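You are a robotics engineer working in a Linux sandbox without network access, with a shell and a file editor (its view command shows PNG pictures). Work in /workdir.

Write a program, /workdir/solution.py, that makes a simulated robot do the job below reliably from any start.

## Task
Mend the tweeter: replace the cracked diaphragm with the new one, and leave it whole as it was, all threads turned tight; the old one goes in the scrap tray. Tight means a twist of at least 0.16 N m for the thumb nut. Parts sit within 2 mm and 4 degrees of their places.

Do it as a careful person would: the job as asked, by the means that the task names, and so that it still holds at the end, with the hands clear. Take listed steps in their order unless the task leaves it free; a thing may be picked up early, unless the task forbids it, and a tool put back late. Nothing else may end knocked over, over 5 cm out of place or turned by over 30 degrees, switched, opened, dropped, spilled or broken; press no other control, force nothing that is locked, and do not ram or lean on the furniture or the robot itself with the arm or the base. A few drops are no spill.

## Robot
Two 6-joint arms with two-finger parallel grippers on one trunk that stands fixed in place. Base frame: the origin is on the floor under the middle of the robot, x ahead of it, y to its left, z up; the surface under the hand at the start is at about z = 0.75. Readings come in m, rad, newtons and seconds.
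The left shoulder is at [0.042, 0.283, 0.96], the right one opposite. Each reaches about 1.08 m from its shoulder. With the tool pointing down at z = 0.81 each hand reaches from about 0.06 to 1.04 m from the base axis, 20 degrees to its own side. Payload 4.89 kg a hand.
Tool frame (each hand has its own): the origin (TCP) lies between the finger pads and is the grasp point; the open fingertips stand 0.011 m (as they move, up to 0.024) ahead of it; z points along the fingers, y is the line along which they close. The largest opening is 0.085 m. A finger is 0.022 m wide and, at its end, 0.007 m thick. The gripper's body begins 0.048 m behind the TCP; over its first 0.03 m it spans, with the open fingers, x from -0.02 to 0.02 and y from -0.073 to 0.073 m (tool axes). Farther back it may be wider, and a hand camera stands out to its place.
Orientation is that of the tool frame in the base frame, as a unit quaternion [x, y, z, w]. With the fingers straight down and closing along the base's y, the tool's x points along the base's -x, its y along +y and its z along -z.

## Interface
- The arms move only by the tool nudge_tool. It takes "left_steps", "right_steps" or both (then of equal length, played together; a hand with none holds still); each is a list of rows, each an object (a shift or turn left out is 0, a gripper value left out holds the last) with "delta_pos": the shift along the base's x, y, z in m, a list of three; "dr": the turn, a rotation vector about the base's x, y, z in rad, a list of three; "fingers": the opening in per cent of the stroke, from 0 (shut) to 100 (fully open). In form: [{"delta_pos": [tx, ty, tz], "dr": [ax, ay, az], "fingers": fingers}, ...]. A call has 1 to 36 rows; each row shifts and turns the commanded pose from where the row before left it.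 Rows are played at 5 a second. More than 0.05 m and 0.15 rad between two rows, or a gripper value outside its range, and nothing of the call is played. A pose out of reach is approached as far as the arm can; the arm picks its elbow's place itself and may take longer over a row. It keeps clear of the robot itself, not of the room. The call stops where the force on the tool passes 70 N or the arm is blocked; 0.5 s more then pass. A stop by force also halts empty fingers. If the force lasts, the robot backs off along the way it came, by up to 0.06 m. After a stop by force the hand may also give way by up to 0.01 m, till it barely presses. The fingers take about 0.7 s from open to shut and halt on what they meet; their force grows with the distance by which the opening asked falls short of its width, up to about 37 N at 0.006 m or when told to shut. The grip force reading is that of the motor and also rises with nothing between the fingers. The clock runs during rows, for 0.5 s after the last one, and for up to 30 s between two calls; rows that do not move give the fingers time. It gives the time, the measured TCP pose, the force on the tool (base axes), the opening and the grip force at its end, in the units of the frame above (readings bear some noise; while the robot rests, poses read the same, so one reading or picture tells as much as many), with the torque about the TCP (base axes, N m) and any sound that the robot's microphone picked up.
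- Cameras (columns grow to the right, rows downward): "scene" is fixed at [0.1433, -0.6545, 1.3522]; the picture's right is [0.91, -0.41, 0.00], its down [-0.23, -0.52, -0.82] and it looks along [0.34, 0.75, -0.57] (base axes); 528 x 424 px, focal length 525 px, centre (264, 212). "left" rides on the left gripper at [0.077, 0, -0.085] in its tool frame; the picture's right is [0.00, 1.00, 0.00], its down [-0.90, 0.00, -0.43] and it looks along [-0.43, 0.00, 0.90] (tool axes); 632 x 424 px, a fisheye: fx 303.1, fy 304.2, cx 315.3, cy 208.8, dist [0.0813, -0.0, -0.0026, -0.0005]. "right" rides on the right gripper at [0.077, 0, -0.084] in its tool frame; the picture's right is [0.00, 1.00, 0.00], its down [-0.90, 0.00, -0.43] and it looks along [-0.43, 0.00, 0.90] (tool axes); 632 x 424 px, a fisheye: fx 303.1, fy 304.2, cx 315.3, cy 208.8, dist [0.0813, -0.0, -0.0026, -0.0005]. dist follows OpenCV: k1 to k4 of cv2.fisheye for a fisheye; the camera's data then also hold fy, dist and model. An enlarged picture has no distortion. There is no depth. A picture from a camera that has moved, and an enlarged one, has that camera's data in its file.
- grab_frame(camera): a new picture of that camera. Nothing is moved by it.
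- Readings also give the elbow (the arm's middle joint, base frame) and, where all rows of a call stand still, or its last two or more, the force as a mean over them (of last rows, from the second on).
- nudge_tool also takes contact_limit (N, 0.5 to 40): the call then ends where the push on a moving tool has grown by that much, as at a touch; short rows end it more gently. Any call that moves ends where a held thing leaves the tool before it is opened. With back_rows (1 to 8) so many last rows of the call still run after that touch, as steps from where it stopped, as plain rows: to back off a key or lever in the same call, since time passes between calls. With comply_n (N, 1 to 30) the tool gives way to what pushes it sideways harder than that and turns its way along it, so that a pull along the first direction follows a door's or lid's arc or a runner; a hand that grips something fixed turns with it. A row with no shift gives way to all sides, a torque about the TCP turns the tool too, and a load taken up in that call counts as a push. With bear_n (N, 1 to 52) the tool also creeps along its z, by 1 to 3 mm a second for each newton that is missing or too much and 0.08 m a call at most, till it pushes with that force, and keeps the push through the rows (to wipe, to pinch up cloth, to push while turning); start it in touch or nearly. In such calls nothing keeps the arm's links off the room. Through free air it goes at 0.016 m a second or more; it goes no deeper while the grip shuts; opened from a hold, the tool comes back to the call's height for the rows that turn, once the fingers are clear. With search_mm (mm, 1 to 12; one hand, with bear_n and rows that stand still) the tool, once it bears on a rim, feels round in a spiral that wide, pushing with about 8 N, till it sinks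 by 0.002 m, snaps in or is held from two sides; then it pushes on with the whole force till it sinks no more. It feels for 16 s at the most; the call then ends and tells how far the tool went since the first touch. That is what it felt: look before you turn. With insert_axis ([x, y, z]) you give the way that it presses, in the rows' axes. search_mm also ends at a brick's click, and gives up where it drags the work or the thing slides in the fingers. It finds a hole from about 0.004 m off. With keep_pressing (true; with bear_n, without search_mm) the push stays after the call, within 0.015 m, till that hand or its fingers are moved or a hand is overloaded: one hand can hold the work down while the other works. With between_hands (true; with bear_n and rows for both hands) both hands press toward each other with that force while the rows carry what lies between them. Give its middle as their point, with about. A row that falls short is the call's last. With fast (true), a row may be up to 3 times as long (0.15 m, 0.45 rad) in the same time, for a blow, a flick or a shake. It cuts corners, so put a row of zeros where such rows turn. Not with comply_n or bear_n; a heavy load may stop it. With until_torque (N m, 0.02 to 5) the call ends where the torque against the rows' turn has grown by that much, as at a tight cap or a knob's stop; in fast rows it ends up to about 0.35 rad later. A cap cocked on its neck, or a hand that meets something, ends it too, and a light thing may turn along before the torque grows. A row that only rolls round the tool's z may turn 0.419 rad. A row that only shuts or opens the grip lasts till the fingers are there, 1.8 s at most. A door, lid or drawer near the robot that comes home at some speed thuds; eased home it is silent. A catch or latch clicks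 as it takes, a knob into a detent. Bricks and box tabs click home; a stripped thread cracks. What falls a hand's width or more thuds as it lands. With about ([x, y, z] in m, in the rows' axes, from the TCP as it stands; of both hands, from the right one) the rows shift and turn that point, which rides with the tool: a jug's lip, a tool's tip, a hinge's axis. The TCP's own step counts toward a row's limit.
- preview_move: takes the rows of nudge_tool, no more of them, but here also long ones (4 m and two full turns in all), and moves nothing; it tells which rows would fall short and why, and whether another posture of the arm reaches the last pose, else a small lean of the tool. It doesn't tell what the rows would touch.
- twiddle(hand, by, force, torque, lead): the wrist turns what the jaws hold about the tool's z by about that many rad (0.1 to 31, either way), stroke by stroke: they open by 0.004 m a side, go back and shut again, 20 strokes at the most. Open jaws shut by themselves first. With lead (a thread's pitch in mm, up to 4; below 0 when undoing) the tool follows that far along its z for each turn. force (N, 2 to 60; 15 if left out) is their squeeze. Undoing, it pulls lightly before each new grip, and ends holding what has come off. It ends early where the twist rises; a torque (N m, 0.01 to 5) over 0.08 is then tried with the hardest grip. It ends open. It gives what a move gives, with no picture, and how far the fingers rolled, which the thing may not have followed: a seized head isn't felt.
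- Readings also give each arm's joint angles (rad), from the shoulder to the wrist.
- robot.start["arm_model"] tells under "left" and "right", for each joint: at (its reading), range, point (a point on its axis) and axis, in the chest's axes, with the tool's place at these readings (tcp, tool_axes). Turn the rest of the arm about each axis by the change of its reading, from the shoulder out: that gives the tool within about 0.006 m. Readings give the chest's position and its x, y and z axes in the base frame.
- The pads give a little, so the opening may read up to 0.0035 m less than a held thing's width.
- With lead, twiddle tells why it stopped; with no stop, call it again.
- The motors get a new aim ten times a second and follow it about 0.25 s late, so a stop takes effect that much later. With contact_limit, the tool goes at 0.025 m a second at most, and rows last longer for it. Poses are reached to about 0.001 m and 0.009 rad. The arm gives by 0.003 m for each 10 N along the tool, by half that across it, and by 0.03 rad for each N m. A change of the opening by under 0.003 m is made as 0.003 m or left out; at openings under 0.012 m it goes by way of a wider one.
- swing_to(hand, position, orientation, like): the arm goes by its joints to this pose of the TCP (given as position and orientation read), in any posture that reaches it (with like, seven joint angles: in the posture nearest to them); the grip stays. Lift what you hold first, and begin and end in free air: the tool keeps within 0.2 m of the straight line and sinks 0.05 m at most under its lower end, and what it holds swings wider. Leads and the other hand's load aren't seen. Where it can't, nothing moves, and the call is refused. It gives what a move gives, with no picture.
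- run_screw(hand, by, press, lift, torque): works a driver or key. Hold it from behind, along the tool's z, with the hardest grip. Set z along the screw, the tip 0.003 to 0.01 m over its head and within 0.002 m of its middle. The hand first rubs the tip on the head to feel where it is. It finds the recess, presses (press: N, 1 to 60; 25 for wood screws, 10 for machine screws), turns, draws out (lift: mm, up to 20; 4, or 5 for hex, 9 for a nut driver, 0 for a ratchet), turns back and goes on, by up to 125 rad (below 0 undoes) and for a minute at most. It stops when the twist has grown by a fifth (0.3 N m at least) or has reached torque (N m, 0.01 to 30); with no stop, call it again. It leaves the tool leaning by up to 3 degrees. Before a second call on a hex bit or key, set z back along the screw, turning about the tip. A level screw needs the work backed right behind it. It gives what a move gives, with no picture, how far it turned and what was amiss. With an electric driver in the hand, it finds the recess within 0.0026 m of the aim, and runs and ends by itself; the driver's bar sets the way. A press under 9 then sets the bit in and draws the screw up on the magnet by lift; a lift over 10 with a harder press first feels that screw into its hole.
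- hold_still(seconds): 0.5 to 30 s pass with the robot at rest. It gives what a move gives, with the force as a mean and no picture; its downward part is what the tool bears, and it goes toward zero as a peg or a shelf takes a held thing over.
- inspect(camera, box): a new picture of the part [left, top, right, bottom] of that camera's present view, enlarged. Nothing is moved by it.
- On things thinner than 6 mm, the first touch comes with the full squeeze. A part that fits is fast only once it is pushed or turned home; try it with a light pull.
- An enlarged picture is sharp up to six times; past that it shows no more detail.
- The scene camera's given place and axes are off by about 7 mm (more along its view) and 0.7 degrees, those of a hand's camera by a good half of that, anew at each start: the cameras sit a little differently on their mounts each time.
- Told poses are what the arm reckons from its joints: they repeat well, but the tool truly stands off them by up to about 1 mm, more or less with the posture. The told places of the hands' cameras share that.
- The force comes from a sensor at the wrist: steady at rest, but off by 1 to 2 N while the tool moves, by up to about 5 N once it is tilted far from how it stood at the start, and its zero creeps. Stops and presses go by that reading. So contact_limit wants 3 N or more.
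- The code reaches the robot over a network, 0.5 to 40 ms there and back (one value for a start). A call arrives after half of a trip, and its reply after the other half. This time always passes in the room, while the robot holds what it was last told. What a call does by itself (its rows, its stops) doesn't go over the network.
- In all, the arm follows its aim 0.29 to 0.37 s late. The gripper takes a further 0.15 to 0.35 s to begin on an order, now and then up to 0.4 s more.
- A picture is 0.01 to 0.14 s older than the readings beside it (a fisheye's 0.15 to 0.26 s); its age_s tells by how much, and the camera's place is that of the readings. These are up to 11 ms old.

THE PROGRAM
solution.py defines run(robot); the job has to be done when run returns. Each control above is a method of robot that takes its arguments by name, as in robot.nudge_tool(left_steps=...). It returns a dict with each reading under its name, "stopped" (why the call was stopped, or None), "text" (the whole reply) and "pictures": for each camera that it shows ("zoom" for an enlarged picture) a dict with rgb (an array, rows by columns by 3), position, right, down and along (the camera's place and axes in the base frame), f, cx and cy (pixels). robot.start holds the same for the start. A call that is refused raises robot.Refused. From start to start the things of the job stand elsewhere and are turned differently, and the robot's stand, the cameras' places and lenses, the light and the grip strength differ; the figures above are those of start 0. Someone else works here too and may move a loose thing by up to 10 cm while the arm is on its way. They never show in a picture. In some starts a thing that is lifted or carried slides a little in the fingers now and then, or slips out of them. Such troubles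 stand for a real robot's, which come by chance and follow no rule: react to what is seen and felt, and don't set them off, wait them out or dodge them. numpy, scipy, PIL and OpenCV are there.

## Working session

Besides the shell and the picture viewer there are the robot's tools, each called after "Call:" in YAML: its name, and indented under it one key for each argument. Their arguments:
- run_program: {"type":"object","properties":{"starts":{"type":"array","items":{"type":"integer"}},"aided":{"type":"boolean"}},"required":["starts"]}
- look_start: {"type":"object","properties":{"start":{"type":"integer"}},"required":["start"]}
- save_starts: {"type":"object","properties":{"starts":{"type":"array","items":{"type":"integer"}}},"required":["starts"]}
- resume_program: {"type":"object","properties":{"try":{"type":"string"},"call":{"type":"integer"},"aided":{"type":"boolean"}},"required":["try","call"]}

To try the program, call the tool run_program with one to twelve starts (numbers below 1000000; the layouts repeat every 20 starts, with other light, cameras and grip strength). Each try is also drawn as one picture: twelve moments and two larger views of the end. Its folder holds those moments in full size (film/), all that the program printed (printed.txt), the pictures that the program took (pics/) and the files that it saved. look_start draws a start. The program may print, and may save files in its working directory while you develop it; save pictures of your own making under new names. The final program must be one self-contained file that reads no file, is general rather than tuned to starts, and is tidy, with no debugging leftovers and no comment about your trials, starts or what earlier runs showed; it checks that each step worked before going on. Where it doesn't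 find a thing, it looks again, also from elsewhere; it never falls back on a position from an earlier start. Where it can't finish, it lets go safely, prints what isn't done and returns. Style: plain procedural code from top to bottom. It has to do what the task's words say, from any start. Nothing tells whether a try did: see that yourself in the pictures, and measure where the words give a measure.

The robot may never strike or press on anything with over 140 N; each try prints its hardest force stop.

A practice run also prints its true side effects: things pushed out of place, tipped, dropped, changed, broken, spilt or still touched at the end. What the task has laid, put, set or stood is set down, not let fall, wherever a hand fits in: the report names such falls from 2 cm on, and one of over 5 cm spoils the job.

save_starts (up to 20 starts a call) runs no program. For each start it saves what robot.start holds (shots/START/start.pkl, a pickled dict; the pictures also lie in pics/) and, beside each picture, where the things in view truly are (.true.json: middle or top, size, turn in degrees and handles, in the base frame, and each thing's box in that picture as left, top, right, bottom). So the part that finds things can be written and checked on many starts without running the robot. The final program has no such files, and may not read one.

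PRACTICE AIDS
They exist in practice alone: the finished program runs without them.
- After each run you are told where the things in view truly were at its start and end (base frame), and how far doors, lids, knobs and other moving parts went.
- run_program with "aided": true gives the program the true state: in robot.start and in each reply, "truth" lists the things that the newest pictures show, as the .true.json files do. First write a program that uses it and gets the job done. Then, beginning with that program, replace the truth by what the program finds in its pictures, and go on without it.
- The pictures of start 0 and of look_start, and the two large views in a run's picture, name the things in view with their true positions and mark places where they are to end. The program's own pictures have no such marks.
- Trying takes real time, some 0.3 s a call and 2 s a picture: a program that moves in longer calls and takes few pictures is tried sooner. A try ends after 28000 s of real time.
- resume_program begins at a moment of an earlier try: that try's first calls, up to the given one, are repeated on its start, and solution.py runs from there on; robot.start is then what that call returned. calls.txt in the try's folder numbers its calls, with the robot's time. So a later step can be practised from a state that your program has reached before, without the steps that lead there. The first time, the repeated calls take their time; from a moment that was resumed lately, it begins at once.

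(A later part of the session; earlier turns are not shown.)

Call:
run_program:
  starts: [76,77,78,79,80,81,82,83,84,85,86,87]
  aided: true

```text
start 76: the program ran to its end; ended at 1184 s after 804 calls; force stops 0; side effects: none; picture: runs/025_start76/film.png
truly, at the start (base frame, m): new diaphragm middle [0.437, 0.102, 0.768], turned -90.0 degrees; tweeter cover middle [0.392, 0.23, 0.822], turned -90.0 degrees; thumb nut middle [0.429, 0.23, 0.846], turned -90.0 degrees; thumb nut middle [0.374, 0.262, 0.846], turned -90.0 degrees; thumb nut middle [0.374, 0.198, 0.846], turned -90.0 degrees; scrap tray top [0.377, -0.015, 0.764], turned -90.0 degrees; tweeter leaflet middle [0.606, 0.148, 0.881], turned -90.0 degrees; adding machine total key middle [0.729, -0.029, 0.781], slid to -0.0 (shut 0.0, open 0.003); heavy stapler lever middle [0.837, 0.435, 0.954], turned to -0.0 degrees (shut 0.0, open 32.0); adding machine three key middle [0.756, -0.029, 0.787], slid to -0.0 (shut 0.0, open 0.003); adding machine plus key middle [0.756, -0.057, 0.787], slid to -0.0 (shut 0.0, open 0.003); scrap tray middle [0.377, -0.015, 0.772], turned -90.0 degrees; adding machine six key middle [0.783, -0.029, 0.793], slid to -0.0 (shut 0.0, open 0.003); adding machine minus key middle [0.783, -0.057, 0.793], slid to -0.0 (shut 0.0, open 0.003); staple strip middle [0.58, 0.49, 0.755], turned -90.0 degrees; pencil middle [0.64, 0.575, 0.753], turned -90.0 degrees
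truly, at the end (base frame, m): tweeter cover middle [0.391, 0.23, 0.822], turned -91.0 degrees; thumb nut middle [0.427, 0.229, 0.846], turned 131.0 degrees; thumb nut middle [0.372, 0.262, 0.846], turned 116.0 degrees; thumb nut middle [0.371, 0.198, 0.846], turned 177.0 degrees; cracked diaphragm middle [0.368, -0.016, 0.772], turned -89.0 degrees; scrap tray top [0.376, -0.015, 0.764], turned -90.0 degrees; scrap tray middle [0.376, -0.015, 0.772], turned -90.0 degrees; wad of receipts middle [0.43, -0.57, 0.754], turned -76.0 degrees; tax form middle [0.335, -0.62, 0.756], its own corners [[0.171, -0.56, 0.735], [0.236, -0.766, 0.751], [0.501, -0.68, 0.758], [0.434, -0.474, 0.758]], 100% lying open; tweeter leaflet middle [0.606, 0.148, 0.881], turned -90.0 degrees; tweeter magnet middle [0.39, 0.229, 0.804], turned -91.0 degrees; repair work board middle [0.391, 0.23, 0.758], turned -90.0 degrees
truly, parts that move: adding machine total key slides from 0 (shut) to 3 (open) mm: -0 at the start, -0 to -0 on the way, -0 at the end; heavy stapler lever turns from 0 (shut) to 32 (open) degrees: -0 at the start, -0 to -0 on the way, -0 at the end; adding machine three key slides from 0 (shut) to 3 (open) mm: -0 at the start, -0 to -0 on the way, -0 at the end; adding machine plus key slides from 0 (shut) to 3 (open) mm: -0 at the start, -0 to -0 on the way, -0 at the end; adding machine six key slides from 0 (shut) to 3 (open) mm: -0 at the start, -0 to -0 on the way, -0 at the end; adding machine minus key slides from 0 (shut) to 3 (open) mm: -0 at the start, -0 to -0 on the way, -0 at the end
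fit the pad: the fingers did not close on it
The tweeter is mended.
t 1183.7 floor 0.7599 mount [-0.0023  0.0005 -0.0012 -0.      0.0033  0.0092]

start 77: the program ran to its end; ended at 1138 s after 755 calls; force stops 0; side effects: none; picture: runs/025_start77/film.png
truly, at the start (base frame, m): new diaphragm middle [0.487, -0.048, 0.768], turned -90.0 degrees; tweeter cover middle [0.442, 0.08, 0.822], turned -90.0 degrees; thumb nut middle [0.479, 0.08, 0.846], turned -90.0 degrees; thumb nut middle [0.424, 0.112, 0.846], turned -90.0 degrees; thumb nut middle [0.424, 0.048, 0.846], turned -90.0 degrees; scrap tray top [0.427, -0.165, 0.764], turned -90.0 degrees; scrap tray middle [0.427, -0.165, 0.772], turned -90.0 degrees; tweeter leaflet middle [0.661, -0.002, 0.881], turned -91.0 degrees; paper roll middle [0.625, 0.255, 0.778], turned 180.0 degrees; staple strip middle [0.63, 0.34, 0.755], turned -90.0 degrees; heavy stapler lever middle [0.887, 0.285, 0.954], turned to -0.0 degrees (shut 0.0, open 32.0); adding machine plus key middle [0.806, -0.207, 0.787], slid to -0.0 (shut 0.0, open 0.003); letter middle [0.668, -0.4, 0.752], turned -178.0 degrees; pencil middle [0.69, 0.425, 0.753], turned -90.0 degrees; letter middle [0.668, -0.4, 0.751], turned 180.0 degrees; tweeter magnet middle [0.442, 0.08, 0.804], turned -90.0 degrees
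truly, at the end (base frame, m): tweeter cover middle [0.442, 0.081, 0.822], turned -90.0 degrees; thumb nut middle [0.479, 0.081, 0.846], turned 161.0 degrees; thumb nut middle [0.423, 0.114, 0.846], turned 178.0 degrees; thumb nut middle [0.423, 0.05, 0.846], turned 174.0 degrees; cracked diaphragm middle [0.419, -0.165, 0.772], turned -90.0 degrees; scrap tray top [0.427, -0.165, 0.764], turned -90.0 degrees; scrap tray middle [0.427, -0.165, 0.772], turned -90.0 degrees; tweeter leaflet middle [0.661, -0.002, 0.881], turned -91.0 degrees; tweeter magnet middle [0.442, 0.081, 0.804], turned -91.0 degrees; repair work board middle [0.442, 0.08, 0.758], turned -90.0 degrees; wad of receipts middle [0.48, -0.72, 0.754], turned -76.0 degrees; letter middle [0.668, -0.4, 0.752], turned -178.0 degrees; letter middle [0.668, -0.4, 0.751], turned 180.0 degrees
truly, parts that move: heavy stapler lever turns from 0 (shut) to 32 (open) degrees: -0 at the start, -0 to -0 on the way, -0 at the end; adding machine plus key slides from 0 (shut) to 3 (open) mm: -0 at the start, -0 to -0 on the way, -0 at the end; adding machine minus key slides from 0 (shut) to 3 (open) mm: -0 at the start, -0 to -0 on the way, -0 at the end; adding machine clear key slides from 0 (shut) to 3 (open) mm: -0 at the start, -0 to -0 on the way, -0 at the end
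The tweeter is mended.
t 1138.2 floor 0.7593 mount [-0.0051  0.0032  0.0012 -0.0026 -0.004  -0.0005]

start 78: the program ran to its end; ended at 1146 s after 751 calls; force stops 0; side effects: none; picture: runs/025_start78/film.png
truly, at the start (base frame, m): new diaphragm middle [0.487, 0.102, 0.768], turned -90.0 degrees; tweeter cover middle [0.442, 0.23, 0.822], turned -90.0 degrees; thumb nut middle [0.479, 0.23, 0.846], turned -90.0 degrees; thumb nut middle [0.424, 0.262, 0.846], turned -90.0 degrees; thumb nut middle [0.424, 0.198, 0.846], turned -90.0 degrees; scrap tray top [0.427, -0.015, 0.764], turned -90.0 degrees; tweeter leaflet middle [0.658, 0.133, 0.881], turned -92.0 degrees; scrap tray middle [0.427, -0.015, 0.772], turned -90.0 degrees; adding machine plus key middle [0.806, -0.057, 0.787], slid to -0.0 (shut 0.0, open 0.003); paper roll middle [0.625, 0.405, 0.778], turned 180.0 degrees; adding machine minus key middle [0.833, -0.057, 0.793], slid to -0.0 (shut 0.0, open 0.003); letter middle [0.668, -0.25, 0.752], turned -178.0 degrees; letter middle [0.668, -0.25, 0.751], turned 180.0 degrees; adding machine clear key middle [0.861, -0.057, 0.799], slid to -0.0 (shut 0.0, open 0.003); staple strip middle [0.63, 0.49, 0.755], turned -90.0 degrees; adding machine power key middle [0.896, -0.083, 0.806], slid to -0.0 (shut 0.0, open 0.003)
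truly, at the end (base frame, m): tweeter cover middle [0.443, 0.23, 0.822], turned -90.0 degrees; thumb nut middle [0.479, 0.229, 0.846], turned 131.0 degrees; thumb nut middle [0.424, 0.262, 0.846], turned 136.0 degrees; thumb nut middle [0.423, 0.197, 0.846], turned 177.0 degrees; cracked diaphragm middle [0.422, -0.016, 0.772], turned -90.0 degrees; scrap tray top [0.427, -0.015, 0.764], turned -90.0 degrees; scrap tray middle [0.427, -0.015, 0.772], turned -90.0 degrees; wad of receipts middle [0.48, -0.57, 0.754], turned -76.0 degrees; tax form middle [0.385, -0.62, 0.756], its own corners [[0.221, -0.56, 0.735], [0.286, -0.766, 0.751], [0.551, -0.68, 0.758], [0.484, -0.474, 0.758]], 100% lying open; tweeter leaflet middle [0.658, 0.133, 0.881], turned -92.0 degrees; tweeter magnet middle [0.442, 0.229, 0.804], turned -90.0 degrees; repair work board middle [0.442, 0.23, 0.758], turned -90.0 degrees
truly, parts that move: adding machine plus key slides from 0 (shut) to 3 (open) mm: -0 at the start, -0 to -0 on the way, -0 at the end; adding machine minus key slides from 0 (shut) to 3 (open) mm: -0 at the start, -0 to -0 on the way, -0 at the end; adding machine clear key slides from 0 (shut) to 3 (open) mm: -0 at the start, -0 to -0 on the way, -0 at the end; adding machine power key slides from 0 (shut) to 3 (open) mm: -0 at the start, -0 to -0 on the way, -0 at the end; heavy stapler lever turns from 0 (shut) to 32 (open) degrees: -0 at the start, -0 to -0 on the way, -0 at the end; hole punch chad tray slides from 0 (shut) to 120 (open) mm: 0 at the start, 0 to 0 on the way, 0 at the end
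The tweeter is mended.
t 1146.4 floor 0.7596 mount [-0.0005  0.0004  0.0047 -0.0016  0.0034  0.0038]

start 79: the program ran to its end; ended at 1151 s after 760 calls; force stops 0; side effects: none; picture: runs/025_start79/film.png
truly, at the start (base frame, m): new diaphragm middle [0.387, -0.048, 0.768], turned -90.0 degrees; tweeter cover middle [0.342, 0.08, 0.822], turned -90.0 degrees; thumb nut middle [0.379, 0.08, 0.846], turned -90.0 degrees; thumb nut middle [0.324, 0.112, 0.846], turned -90.0 degrees; thumb nut middle [0.324, 0.048, 0.846], turned -90.0 degrees; scrap tray top [0.327, -0.165, 0.764], turned -90.0 degrees; heavy stapler lever middle [0.787, 0.285, 0.954], turned to -0.0 degrees (shut 0.0, open 32.0); adding machine plus key middle [0.706, -0.207, 0.787], slid to -0.0 (shut 0.0, open 0.003); adding machine total key middle [0.679, -0.179, 0.781], slid to -0.0 (shut 0.0, open 0.003); adding machine three key middle [0.706, -0.179, 0.787], slid to -0.0 (shut 0.0, open 0.003); adding machine minus key middle [0.733, -0.207, 0.793], slid to -0.0 (shut 0.0, open 0.003); adding machine six key middle [0.733, -0.179, 0.793], slid to -0.0 (shut 0.0, open 0.003); adding machine zero key middle [0.679, -0.151, 0.781], slid to -0.0 (shut 0.0, open 0.003); adding machine two key middle [0.706, -0.151, 0.787], slid to -0.0 (shut 0.0, open 0.003); adding machine clear key middle [0.761, -0.207, 0.799], slid to -0.0 (shut 0.0, open 0.003); tweeter leaflet middle [0.552, -0.046, 0.881], turned -93.0 degrees
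truly, at the end (base frame, m): tweeter cover middle [0.342, 0.079, 0.822], turned -91.0 degrees; thumb nut middle [0.379, 0.08, 0.846], turned 164.0 degrees; thumb nut middle [0.324, 0.112, 0.846], turned 176.0 degrees; thumb nut middle [0.323, 0.048, 0.846], turned 176.0 degrees; cracked diaphragm middle [0.321, -0.166, 0.772], turned -91.0 degrees; scrap tray top [0.327, -0.165, 0.764], turned -90.0 degrees; scrap tray middle [0.327, -0.165, 0.772], turned -90.0 degrees; tweeter leaflet middle [0.552, -0.046, 0.881], turned -93.0 degrees; letter middle [0.568, -0.4, 0.752], turned -178.0 degrees; letter middle [0.568, -0.4, 0.751], turned 180.0 degrees; tweeter magnet middle [0.342, 0.08, 0.804], turned -91.0 degrees; repair work board middle [0.342, 0.08, 0.758], turned -90.0 degrees; wad of receipts middle [0.38, -0.72, 0.754], turned -76.0 degrees
truly, parts that move: heavy stapler lever turns from 0 (shut) to 32 (open) degrees: -0 at the start, -0 to -0 on the way, -0 at the end; adding machine plus key slides from 0 (shut) to 3 (open) mm: -0 at the start, -0 to -0 on the way, -0 at the end; adding machine total key slides from 0 (shut) to 3 (open) mm: -0 at the start, -0 to -0 on the way, -0 at the end; adding machine three key slides from 0 (shut) to 3 (open) mm: -0 at the start, -0 to -0 on the way, -0 at the end; adding machine minus key slides from 0 (shut) to 3 (open) mm: -0 at the start, -0 to -0 on the way, -0 at the end; adding machine six key slides from 0 (shut) to 3 (open) mm: -0 at the start, -0 to -0 on the way, -0 at the end; adding machine zero key slides from 0 (shut) to 3 (open) mm: -0 at the start, -0 to -0 on the way, -0 at the end; adding machine two key slides from 0 (shut) to 3 (open) mm: -0 at the start, -0 to -0 on the way, -0 at the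 end
The tweeter is mended.
t 1151.1 floor 0.7596 mount [-0.0014  0.0018  0.0002 -0.0021 -0.0024 -0.0035]

start 80: the program ran to its end; ended at 1098 s after 744 calls; force stops 0; side effects: none; picture: runs/025_start80/film.png
truly, at the start (base frame, m): new diaphragm middle [0.487, -0.098, 0.768], turned -90.0 degrees; tweeter cover middle [0.442, 0.03, 0.822], turned -90.0 degrees; thumb nut middle [0.479, 0.03, 0.846], turned -90.0 degrees; thumb nut middle [0.424, 0.062, 0.846], turned -90.0 degrees; thumb nut middle [0.423, -0.002, 0.846], turned -90.0 degrees; scrap tray top [0.427, -0.215, 0.764], turned -90.0 degrees; heavy stapler lever middle [0.887, 0.235, 0.954], turned to -0.0 degrees (shut 0.0, open 32.0); paper roll middle [0.625, 0.205, 0.778], turned 180.0 degrees; staple strip middle [0.63, 0.29, 0.755], turned -90.0 degrees; letter middle [0.668, -0.45, 0.752], turned -178.0 degrees; adding machine total key middle [0.779, -0.229, 0.781], slid to -0.0 (shut 0.0, open 0.003); letter middle [0.668, -0.45, 0.751], turned 180.0 degrees; adding machine plus key middle [0.806, -0.257, 0.787], slid to -0.0 (shut 0.0, open 0.003); adding machine three key middle [0.806, -0.229, 0.787], slid to -0.0 (shut 0.0, open 0.003); adding machine zero key middle [0.779, -0.201, 0.781], slid to -0.0 (shut 0.0, open 0.003); adding machine minus key middle [0.833, -0.257, 0.793], slid to -0.0 (shut 0.0, open 0.003)
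truly, at the end (base frame, m): tweeter cover middle [0.443, 0.029, 0.822], turned -90.0 degrees; thumb nut middle [0.479, 0.028, 0.846], turned -128.0 degrees; thumb nut middle [0.424, 0.061, 0.846], turned -150.0 degrees; thumb nut middle [0.423, -0.003, 0.846], turned 176.0 degrees; cracked diaphragm middle [0.421, -0.215, 0.772], turned -90.0 degrees; scrap tray top [0.427, -0.216, 0.764], turned -90.0 degrees; scrap tray middle [0.427, -0.216, 0.772], turned -90.0 degrees; tweeter leaflet middle [0.65, -0.06, 0.881], turned -90.0 degrees; tweeter magnet middle [0.442, 0.028, 0.804], turned -91.0 degrees; repair work board middle [0.442, 0.029, 0.758], turned -90.0 degrees; letter middle [0.668, -0.45, 0.752], turned -178.0 degrees; letter middle [0.668, -0.45, 0.751], turned 180.0 degrees
truly, parts that move: heavy stapler lever turns from 0 (shut) to 32 (open) degrees: -0 at the start, -0 to -0 on the way, -0 at the end; adding machine total key slides from 0 (shut) to 3 (open) mm: -0 at the start, -0 to -0 on the way, -0 at the end; adding machine plus key slides from 0 (shut) to 3 (open) mm: -0 at the start, -0 to -0 on the way, -0 at the end; adding machine three key slides from 0 (shut) to 3 (open) mm: -0 at the start, -0 to -0 on the way, -0 at the end; adding machine zero key slides from 0 (shut) to 3 (open) mm: -0 at the start, -0 to -0 on the way, -0 at the end; adding machine minus key slides from 0 (shut) to 3 (open) mm: -0 at the start, -0 to -0 on the way, -0 at the end; adding machine two key slides from 0 (shut) to 3 (open) mm: -0 at the start, -0 to -0 on the way, -0 at the end; hole punch lever turns from 0 (shut) to 34 (open) degrees: -0 at the start, -0 to -0 on the way, -0 at the end
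The tweeter is mended.
t 1098.0 floor 0.7594 mount [-0.0019 -0.0026 -0.0021  0.0031  0.0046 -0.0016]

start 81: the program ran to its end; ended at 1137 s after 770 calls; force stops 0; side effects: none; picture: runs/025_start81/film.png
truly, at the start (base frame, m): new diaphragm middle [0.387, -0.048, 0.768], turned -90.0 degrees; tweeter cover middle [0.342, 0.08, 0.822], turned -90.0 degrees; thumb nut middle [0.379, 0.08, 0.846], turned -90.0 degrees; thumb nut middle [0.324, 0.112, 0.846], turned -90.0 degrees; thumb nut middle [0.324, 0.048, 0.846], turned -90.0 degrees; scrap tray top [0.327, -0.165, 0.764], turned -90.0 degrees; heavy stapler lever middle [0.787, 0.285, 0.954], turned to -0.0 degrees (shut 0.0, open 32.0); tweeter leaflet middle [0.553, -0.001, 0.881], turned -88.0 degrees; adding machine total key middle [0.679, -0.179, 0.781], slid to -0.0 (shut 0.0, open 0.003); adding machine zero key middle [0.679, -0.151, 0.781], slid to -0.0 (shut 0.0, open 0.003); adding machine three key middle [0.706, -0.179, 0.787], slid to -0.0 (shut 0.0, open 0.003); adding machine plus key middle [0.706, -0.207, 0.787], slid to -0.0 (shut 0.0, open 0.003); adding machine two key middle [0.706, -0.151, 0.787], slid to -0.0 (shut 0.0, open 0.003); adding machine six key middle [0.733, -0.179, 0.793], slid to -0.0 (shut 0.0, open 0.003); adding machine one key middle [0.706, -0.123, 0.787], slid to -0.0 (shut 0.0, open 0.003); adding machine minus key middle [0.733, -0.207, 0.793], slid to -0.0 (shut 0.0, open 0.003)
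truly, at the end (base frame, m): tweeter cover middle [0.343, 0.081, 0.822], turned -91.0 degrees; thumb nut middle [0.379, 0.081, 0.846], turned -173.0 degrees; thumb nut middle [0.324, 0.113, 0.846], turned -127.0 degrees; thumb nut middle [0.324, 0.049, 0.846], turned -138.0 degrees; cracked diaphragm middle [0.319, -0.165, 0.772], turned -90.0 degrees; scrap tray top [0.327, -0.165, 0.764], turned -90.0 degrees; scrap tray middle [0.327, -0.165, 0.772], turned -90.0 degrees; tweeter leaflet middle [0.553, -0.001, 0.881], turned -88.0 degrees; letter middle [0.568, -0.4, 0.752], turned -178.0 degrees; letter middle [0.568, -0.4, 0.751], turned 180.0 degrees; tweeter magnet middle [0.342, 0.081, 0.804], turned -91.0 degrees; wad of receipts middle [0.38, -0.72, 0.754], turned -76.0 degrees; repair work board middle [0.342, 0.08, 0.758], turned -90.0 degrees
truly, parts that move: heavy stapler lever turns from 0 (shut) to 32 (open) degrees: -0 at the start, -0 to -0 on the way, -0 at the end; adding machine total key slides from 0 (shut) to 3 (open) mm: -0 at the start, -0 to -0 on the way, -0 at the end; adding machine zero key slides from 0 (shut) to 3 (open) mm: -0 at the start, -0 to -0 on the way, -0 at the end; adding machine three key slides from 0 (shut) to 3 (open) mm: -0 at the start, -0 to -0 on the way, -0 at the end; adding machine plus key slides from 0 (shut) to 3 (open) mm: -0 at the start, -0 to -0 on the way, -0 at the end; adding machine two key slides from 0 (shut) to 3 (open) mm: -0 at the start, -0 to -0 on the way, -0 at the end; adding machine six key slides from 0 (shut) to 3 (open) mm: -0 at the start, -0 to -0 on the way, -0 at the end; adding machine one key slides from 0 (shut) to 3 (open) mm: -0 at the start, -0 to -0 on the way, -0 at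 the end
The tweeter is mended.
t 1136.7 floor 0.7596 mount [ 0.0004 -0.     -0.0022  0.0013 -0.002   0.0078]

start 82: the program ran to its end; ended at 1131 s after 760 calls; force stops 0; side effects: none; picture: runs/025_start82/film.png
truly, at the start (base frame, m): new diaphragm middle [0.437, -0.048, 0.768], turned -90.0 degrees; tweeter cover middle [0.392, 0.08, 0.822], turned -90.0 degrees; thumb nut middle [0.429, 0.08, 0.846], turned -90.0 degrees; thumb nut middle [0.374, 0.112, 0.846], turned -90.0 degrees; thumb nut middle [0.374, 0.048, 0.846], turned -90.0 degrees; scrap tray top [0.377, -0.165, 0.764], turned -90.0 degrees; paper roll middle [0.575, 0.255, 0.778], turned 180.0 degrees; adding machine total key middle [0.729, -0.179, 0.781], slid to -0.0 (shut 0.0, open 0.003); adding machine plus key middle [0.756, -0.207, 0.787], slid to -0.0 (shut 0.0, open 0.003); tweeter leaflet middle [0.612, -0.02, 0.881], turned -90.0 degrees; adding machine three key middle [0.756, -0.179, 0.787], slid to -0.0 (shut 0.0, open 0.003); tweeter magnet middle [0.392, 0.08, 0.804], turned -90.0 degrees; adding machine minus key middle [0.783, -0.207, 0.793], slid to -0.0 (shut 0.0, open 0.003); staple strip middle [0.58, 0.34, 0.755], turned -90.0 degrees; heavy stapler lever middle [0.837, 0.285, 0.954], turned to -0.0 degrees (shut 0.0, open 32.0); adding machine six key middle [0.783, -0.179, 0.793], slid to -0.0 (shut 0.0, open 0.003)
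truly, at the end (base frame, m): tweeter cover middle [0.394, 0.079, 0.822], turned -91.0 degrees; thumb nut middle [0.43, 0.079, 0.846], turned 176.0 degrees; thumb nut middle [0.375, 0.112, 0.846], turned 176.0 degrees; thumb nut middle [0.374, 0.048, 0.846], turned -136.0 degrees; cracked diaphragm middle [0.372, -0.166, 0.772], turned -90.0 degrees; scrap tray top [0.377, -0.165, 0.764], turned -90.0 degrees; scrap tray middle [0.377, -0.165, 0.772], turned -90.0 degrees; tweeter leaflet middle [0.612, -0.02, 0.881], turned -90.0 degrees; tweeter magnet middle [0.393, 0.079, 0.804], turned -91.0 degrees; letter middle [0.618, -0.4, 0.752], turned -178.0 degrees; letter middle [0.618, -0.4, 0.751], turned 180.0 degrees; wad of receipts middle [0.43, -0.72, 0.754], turned -76.0 degrees; repair work board middle [0.392, 0.08, 0.758], turned -90.0 degrees
truly, parts that move: adding machine total key slides from 0 (shut) to 3 (open) mm: -0 at the start, -0 to -0 on the way, -0 at the end; adding machine plus key slides from 0 (shut) to 3 (open) mm: -0 at the start, -0 to -0 on the way, -0 at the end; adding machine three key slides from 0 (shut) to 3 (open) mm: -0 at the start, -0 to -0 on the way, -0 at the end; adding machine minus key slides from 0 (shut) to 3 (open) mm: -0 at the start, -0 to -0 on the way, -0 at the end; heavy stapler lever turns from 0 (shut) to 32 (open) degrees: -0 at the start, -0 to -0 on the way, -0 at the end; adding machine six key slides from 0 (shut) to 3 (open) mm: -0 at the start, -0 to -0 on the way, -0 at the end; adding machine clear key slides from 0 (shut) to 3 (open) mm: -0 at the start, -0 to -0 on the way, -0 at the end; adding machine nine key slides from 0 (shut) to 3 (open) mm: -0 at the start, -0 to -0 on the way, -0 at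 the end
screw on nut 3: the fingers did not close on it
The tweeter is mended.
t 1130.9 floor 0.7598 mount [0.0008 0.0015 0.0087 0.0079 0.0014 0.0078]

start 83: the program ran to its end; ended at 1123 s after 766 calls; force stops 0; side effects: none; picture: runs/025_start83/film.png
truly, at the start (base frame, m): new diaphragm middle [0.487, 0.052, 0.768], turned -90.0 degrees; tweeter cover middle [0.442, 0.18, 0.822], turned -90.0 degrees; thumb nut middle [0.479, 0.18, 0.846], turned -90.0 degrees; thumb nut middle [0.424, 0.212, 0.846], turned -90.0 degrees; thumb nut middle [0.424, 0.148, 0.846], turned -90.0 degrees; scrap tray top [0.427, -0.065, 0.764], turned -90.0 degrees; heavy stapler lever middle [0.887, 0.385, 0.954], turned to -0.0 degrees (shut 0.0, open 32.0); paper roll middle [0.625, 0.355, 0.778], turned 180.0 degrees; staple strip middle [0.63, 0.44, 0.755], turned -90.0 degrees; pencil middle [0.69, 0.525, 0.753], turned -90.0 degrees; pencil middle [0.69, 0.549, 0.753], turned -90.0 degrees; pencil middle [0.69, 0.573, 0.753], turned -90.0 degrees; pencil middle [0.69, 0.597, 0.753], turned -90.0 degrees; label cassette middle [0.67, 0.67, 0.774], turned -90.0 degrees; scrap tray middle [0.427, -0.065, 0.772], turned -90.0 degrees; label printer print key middle [0.863, 0.645, 0.836], slid to -0.0 (shut 0.0, open 0.003)
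truly, at the end (base frame, m): tweeter cover middle [0.443, 0.18, 0.822], turned -91.0 degrees; thumb nut middle [0.48, 0.179, 0.846], turned 174.0 degrees; thumb nut middle [0.425, 0.212, 0.846], turned 176.0 degrees; thumb nut middle [0.424, 0.148, 0.846], turned 176.0 degrees; cracked diaphragm middle [0.423, -0.065, 0.772], turned -90.0 degrees; scrap tray top [0.427, -0.065, 0.764], turned -90.0 degrees; scrap tray middle [0.427, -0.065, 0.772], turned -90.0 degrees; wad of receipts middle [0.48, -0.62, 0.754], turned -76.0 degrees; tweeter leaflet middle [0.66, 0.097, 0.881], turned -88.0 degrees; tax form middle [0.385, -0.67, 0.756], its own corners [[0.221, -0.61, 0.735], [0.286, -0.816, 0.751], [0.551, -0.73, 0.758], [0.484, -0.524, 0.758]], 100% lying open; tweeter magnet middle [0.443, 0.18, 0.804], turned -91.0 degrees; repair work board middle [0.442, 0.18, 0.758], turned -90.0 degrees
truly, parts that move: heavy stapler lever turns from 0 (shut) to 32 (open) degrees: -0 at the start, -0 to -0 on the way, -0 at the end; label printer print key slides from 0 (shut) to 3 (open) mm: -0 at the start, -0 to -0 on the way, -0 at the end; adding machine total key slides from 0 (shut) to 3 (open) mm: -0 at the start, -0 to -0 on the way, -0 at the end; adding machine three key slides from 0 (shut) to 3 (open) mm: -0 at the start, -0 to -0 on the way, -0 at the end; adding machine plus key slides from 0 (shut) to 3 (open) mm: -0 at the start, -0 to -0 on the way, -0 at the end; adding machine six key slides from 0 (shut) to 3 (open) mm: -0 at the start, -0 to -0 on the way, -0 at the end; adding machine minus key slides from 0 (shut) to 3 (open) mm: -0 at the start, -0 to -0 on the way, -0 at the end
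fit the ring: the fingers did not close on it
The tweeter is mended.
t 1122.6 floor 0.7596 mount [ 0.0026 -0.0009  0.003   0.0019 -0.0046 -0.0034]

start 84: the program ran to its end; ended at 1362 s after 901 calls; force stops 0; side effects: none; picture: runs/025_start84/film.png
truly, at the start (base frame, m): new diaphragm middle [0.487, 0.052, 0.768], turned -90.0 degrees; tweeter cover middle [0.442, 0.18, 0.822], turned -90.0 degrees; thumb nut middle [0.479, 0.18, 0.846], turned -90.0 degrees; thumb nut middle [0.424, 0.212, 0.846], turned -90.0 degrees; thumb nut middle [0.424, 0.148, 0.846], turned -90.0 degrees; scrap tray top [0.427, -0.065, 0.764], turned -90.0 degrees; tweeter leaflet middle [0.655, 0.092, 0.881], turned -91.0 degrees; paper roll middle [0.625, 0.355, 0.778], turned 180.0 degrees; staple strip middle [0.63, 0.44, 0.755], turned -90.0 degrees; heavy stapler lever middle [0.887, 0.385, 0.954], turned to -0.0 degrees (shut 0.0, open 32.0); scrap tray middle [0.427, -0.065, 0.772], turned -90.0 degrees; pencil middle [0.69, 0.525, 0.753], turned -90.0 degrees; tweeter magnet middle [0.442, 0.18, 0.804], turned -90.0 degrees; pencil middle [0.69, 0.549, 0.753], turned -90.0 degrees; pencil middle [0.69, 0.573, 0.753], turned -90.0 degrees; repair work board middle [0.442, 0.18, 0.758], turned -90.0 degrees
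truly, at the end (base frame, m): tweeter cover middle [0.443, 0.18, 0.822], turned -90.0 degrees; thumb nut middle [0.48, 0.18, 0.846], turned 175.0 degrees; thumb nut middle [0.424, 0.212, 0.846], turned 179.0 degrees; thumb nut middle [0.424, 0.148, 0.846], turned 178.0 degrees; cracked diaphragm middle [0.422, -0.065, 0.772], turned -90.0 degrees; scrap tray top [0.427, -0.065, 0.764], turned -90.0 degrees; scrap tray middle [0.427, -0.065, 0.772], turned -90.0 degrees; wad of receipts middle [0.48, -0.62, 0.754], turned -76.0 degrees; tweeter leaflet middle [0.655, 0.092, 0.881], turned -91.0 degrees; tax form middle [0.385, -0.67, 0.756], its own corners [[0.221, -0.61, 0.735], [0.286, -0.816, 0.751], [0.551, -0.73, 0.758], [0.484, -0.524, 0.758]], 100% lying open; tweeter magnet middle [0.443, 0.18, 0.804], turned -90.0 degrees; repair work board middle [0.442, 0.18, 0.758], turned -90.0 degrees
truly, parts that move: heavy stapler lever turns from 0 (shut) to 32 (open) degrees: -0 at the start, -0 to -0 on the way, -0 at the end; hole punch chad tray slides from 0 (shut) to 120 (open) mm: 0 at the start, 0 to 0 on the way, 0 at the end; hole punch lever turns from 0 (shut) to 34 (open) degrees: -0 at the start, -0 to -0 on the way, -0 at the end
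fit the pad: it is not seen sitting in its place
screw on nut 3: it slipped out of the fingers
screw on nut 3: the fingers did not close on it
screw on nut 3: it slipped out of the fingers
The tweeter is mended.
t 1362.0 floor 0.7599 mount [-0.003   0.0001 -0.0003  0.0042  0.0013 -0.0009]

start 85: the program ran to its end; ended at 1127 s after 763 calls; force stops 0; side effects: none; picture: runs/025_start85/film.png
truly, at the start (base frame, m): new diaphragm middle [0.437, 0.002, 0.768], turned -90.0 degrees; tweeter cover middle [0.392, 0.13, 0.822], turned -90.0 degrees; thumb nut middle [0.429, 0.13, 0.846], turned -90.0 degrees; thumb nut middle [0.374, 0.162, 0.846], turned -90.0 degrees; thumb nut middle [0.374, 0.098, 0.846], turned -90.0 degrees; scrap tray top [0.377, -0.115, 0.764], turned -90.0 degrees; heavy stapler lever middle [0.837, 0.335, 0.954], turned to -0.0 degrees (shut 0.0, open 32.0); tweeter leaflet middle [0.596, 0.043, 0.881], turned -90.0 degrees; pencil middle [0.64, 0.475, 0.753], turned -90.0 degrees; pencil middle [0.64, 0.499, 0.753], turned -90.0 degrees; pencil middle [0.64, 0.523, 0.753], turned -90.0 degrees; label printer print key middle [0.813, 0.595, 0.836], slid to -0.0 (shut 0.0, open 0.003); pencil middle [0.64, 0.547, 0.753], turned -90.0 degrees; staple strip middle [0.58, 0.39, 0.755], turned -90.0 degrees; label cassette middle [0.62, 0.62, 0.774], turned -90.0 degrees; paper roll middle [0.575, 0.305, 0.778], turned 180.0 degrees
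truly, at the end (base frame, m): tweeter cover middle [0.393, 0.131, 0.822], turned -91.0 degrees; thumb nut middle [0.429, 0.131, 0.846], turned 180.0 degrees; thumb nut middle [0.374, 0.164, 0.846], turned 179.0 degrees; thumb nut middle [0.373, 0.099, 0.846], turned -177.0 degrees; cracked diaphragm middle [0.369, -0.115, 0.772], turned -90.0 degrees; scrap tray top [0.377, -0.115, 0.764], turned -90.0 degrees; scrap tray middle [0.377, -0.115, 0.772], turned -90.0 degrees; tweeter leaflet middle [0.596, 0.043, 0.881], turned -90.0 degrees; wad of receipts middle [0.43, -0.67, 0.754], turned -76.0 degrees; tweeter magnet middle [0.392, 0.131, 0.804], turned -91.0 degrees; letter middle [0.618, -0.35, 0.752], turned -178.0 degrees; letter middle [0.618, -0.35, 0.751], turned 180.0 degrees; repair work board middle [0.392, 0.13, 0.758], turned -90.0 degrees; tax form middle [0.335, -0.72, 0.756], its own corners [[0.171, -0.66, 0.735], [0.236, -0.866, 0.751], [0.501, -0.78, 0.758], [0.434, -0.574, 0.758]], 100% lying open
truly, parts that move: heavy stapler lever turns from 0 (shut) to 32 (open) degrees: -0 at the start, -0 to -0 on the way, -0 at the end; label printer print key slides from 0 (shut) to 3 (open) mm: -0 at the start, -0 to -0 on the way, -0 at the end; adding machine zero key slides from 0 (shut) to 3 (open) mm: -0 at the start, -0 to -0 on the way, -0 at the end; adding machine total key slides from 0 (shut) to 3 (open) mm: -0 at the start, -0 to -0 on the way, -0 at the end; adding machine two key slides from 0 (shut) to 3 (open) mm: -0 at the start, -0 to -0 on the way, -0 at the end; adding machine one key slides from 0 (shut) to 3 (open) mm: -0 at the start, -0 to -0 on the way, -0 at the end; adding machine three key slides from 0 (shut) to 3 (open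) mm: -0 at the start, -0 to -0 on the way, -0 at the end; adding machine plus key slides from 0 (shut) to 3 (open) mm: -0 at the start, -0 to -0 on the way, -0 at the end
The tweeter is mended.
t 1127.1 floor 0.7594 mount [ 0.0017  0.0014 -0.0062  0.0076  0.0058  0.0011]

start 86: the program ran to its end; ended at 1117 s after 773 calls; force stops 0; side effects: none; picture: runs/025_start86/film.png
truly, at the start (base frame, m): new diaphragm middle [0.387, 0.052, 0.768], turned -90.0 degrees; tweeter cover middle [0.342, 0.18, 0.822], turned -90.0 degrees; thumb nut middle [0.379, 0.18, 0.846], turned -90.0 degrees; thumb nut middle [0.324, 0.212, 0.846], turned -90.0 degrees; thumb nut middle [0.324, 0.148, 0.846], turned -90.0 degrees; scrap tray top [0.327, -0.065, 0.764], turned -90.0 degrees; heavy stapler lever middle [0.787, 0.385, 0.954], turned to -0.0 degrees (shut 0.0, open 32.0); tweeter leaflet middle [0.551, 0.088, 0.881], turned -90.0 degrees; pencil middle [0.59, 0.525, 0.753], turned -90.0 degrees; pencil middle [0.59, 0.549, 0.753], turned -90.0 degrees; pencil middle [0.59, 0.573, 0.753], turned -90.0 degrees; staple strip middle [0.53, 0.44, 0.755], turned -90.0 degrees; pencil middle [0.59, 0.597, 0.753], turned -90.0 degrees; label printer print key middle [0.763, 0.645, 0.836], slid to -0.0 (shut 0.0, open 0.003); paper roll middle [0.525, 0.355, 0.778], turned 180.0 degrees; adding machine two key middle [0.706, -0.051, 0.787], slid to -0.0 (shut 0.0, open 0.003)
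truly, at the end (base frame, m): tweeter cover middle [0.343, 0.18, 0.822], turned -90.0 degrees; thumb nut middle [0.379, 0.18, 0.846], turned -139.0 degrees; thumb nut middle [0.324, 0.212, 0.846], turned 174.0 degrees; thumb nut middle [0.323, 0.148, 0.846], turned 177.0 degrees; cracked diaphragm middle [0.321, -0.066, 0.772], turned -89.0 degrees; scrap tray top [0.327, -0.065, 0.764], turned -90.0 degrees; scrap tray middle [0.327, -0.065, 0.772], turned -90.0 degrees; wad of receipts middle [0.38, -0.62, 0.754], turned -76.0 degrees; tweeter leaflet middle [0.551, 0.088, 0.881], turned -90.0 degrees; tweeter magnet middle [0.342, 0.18, 0.804], turned -90.0 degrees; tax form middle [0.285, -0.67, 0.756], its own corners [[0.121, -0.61, 0.735], [0.186, -0.816, 0.751], [0.451, -0.73, 0.758], [0.384, -0.524, 0.758]], 100% lying open; letter middle [0.568, -0.3, 0.752], turned -178.0 degrees; letter middle [0.568, -0.3, 0.751], turned 180.0 degrees; repair work board middle [0.342, 0.18, 0.758], turned -90.0 degrees
truly, parts that move: heavy stapler lever turns from 0 (shut) to 32 (open) degrees: -0 at the start, -0 to -0 on the way, -0 at the end; label printer print key slides from 0 (shut) to 3 (open) mm: -0 at the start, -0 to -0 on the way, -0 at the end; adding machine two key slides from 0 (shut) to 3 (open) mm: -0 at the start, -0 to -0 on the way, -0 at the end; adding machine one key slides from 0 (shut) to 3 (open) mm: -0 at the start, -0 to -0 on the way, -0 at the end; adding machine five key slides from 0 (shut) to 3 (open) mm: -0 at the start, -0 to -0 on the way, -0 at the end; adding machine six key slides from 0 (shut) to 3 (open) mm: -0 at the start, -0 to -0 on the way, -0 at the end; adding machine four key slides from 0 (shut) to 3 (open) mm: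 -0 at the start, -0 to -0 on the way, -0 at the end; adding machine minus key slides from 0 (shut) to 3 (open) mm: -0 at the start, -0 to -0 on the way, -0 at the end
The tweeter is mended.
t 1117.0 floor 0.76 mount [-0.0012 -0.0022  0.0003 -0.0101 -0.0021 -0.0026]

start 87: the program ran to its end; ended at 1124 s after 780 calls; force stops 0; side effects: none; picture: runs/025_start87/film.png
truly, at the start (base frame, m): new diaphragm middle [0.387, 0.002, 0.768], turned -90.0 degrees; tweeter cover middle [0.342, 0.13, 0.822], turned -90.0 degrees; thumb nut middle [0.379, 0.13, 0.846], turned -90.0 degrees; thumb nut middle [0.324, 0.162, 0.846], turned -90.0 degrees; thumb nut middle [0.324, 0.098, 0.846], turned -90.0 degrees; scrap tray top [0.327, -0.115, 0.764], turned -90.0 degrees; heavy stapler lever middle [0.787, 0.335, 0.954], turned to -0.0 degrees (shut 0.0, open 32.0); tweeter leaflet middle [0.55, 0.04, 0.881], turned -90.0 degrees; paper roll middle [0.525, 0.305, 0.778], turned 180.0 degrees; staple strip middle [0.53, 0.39, 0.755], turned -90.0 degrees; pencil middle [0.59, 0.475, 0.753], turned -90.0 degrees; pencil middle [0.59, 0.499, 0.753], turned -90.0 degrees; pencil middle [0.59, 0.523, 0.753], turned -90.0 degrees; pencil middle [0.59, 0.547, 0.753], turned -90.0 degrees; label printer print key middle [0.763, 0.595, 0.836], slid to -0.0 (shut 0.0, open 0.003); label cassette middle [0.57, 0.62, 0.774], turned -90.0 degrees
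truly, at the end (base frame, m): tweeter cover middle [0.341, 0.13, 0.822], turned -90.0 degrees; thumb nut middle [0.378, 0.13, 0.846], turned -167.0 degrees; thumb nut middle [0.323, 0.163, 0.846], turned -139.0 degrees; thumb nut middle [0.322, 0.098, 0.846], turned -125.0 degrees; cracked diaphragm middle [0.32, -0.115, 0.772], turned -90.0 degrees; scrap tray top [0.327, -0.115, 0.764], turned -90.0 degrees; scrap tray middle [0.327, -0.115, 0.772], turned -90.0 degrees; tweeter leaflet middle [0.55, 0.04, 0.881], turned -90.0 degrees; wad of receipts middle [0.38, -0.67, 0.754], turned -76.0 degrees; letter middle [0.568, -0.35, 0.752], turned -178.0 degrees; letter middle [0.568, -0.35, 0.751], turned -180.0 degrees; tweeter magnet middle [0.341, 0.13, 0.804], turned -91.0 degrees; repair work board middle [0.342, 0.13, 0.758], turned -90.0 degrees; tax form middle [0.285, -0.72, 0.756], its own corners [[0.121, -0.66, 0.735], [0.186, -0.866, 0.751], [0.451, -0.78, 0.758], [0.384, -0.574, 0.758]], 100% lying open
truly, parts that move: heavy stapler lever turns from 0 (shut) to 32 (open) degrees: -0 at the start, -0 to -0 on the way, -0 at the end; label printer print key slides from 0 (shut) to 3 (open) mm: -0 at the start, -0 to -0 on the way, -0 at the end; adding machine five key slides from 0 (shut) to 3 (open) mm: -0 at the start, -0 to -0 on the way, -0 at the end; adding machine four key slides from 0 (shut) to 3 (open) mm: -0 at the start, -0 to -0 on the way, -0 at the end; adding machine six key slides from 0 (shut) to 3 (open) mm: -0 at the start, -0 to -0 on the way, -0 at the end; adding machine minus key slides from 0 (shut) to 3 (open) mm: -0 at the start, -0 to -0 on the way, -0 at the end; adding machine seven key slides from 0 (shut) to 3 (open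) mm: -0 at the start, -0 to -0 on the way, -0 at the end
The tweeter is mended.
t 1123.7 floor 0.7598 mount [-0.0025  0.0002 -0.0036  0.0021  0.0019  0.0013]
```

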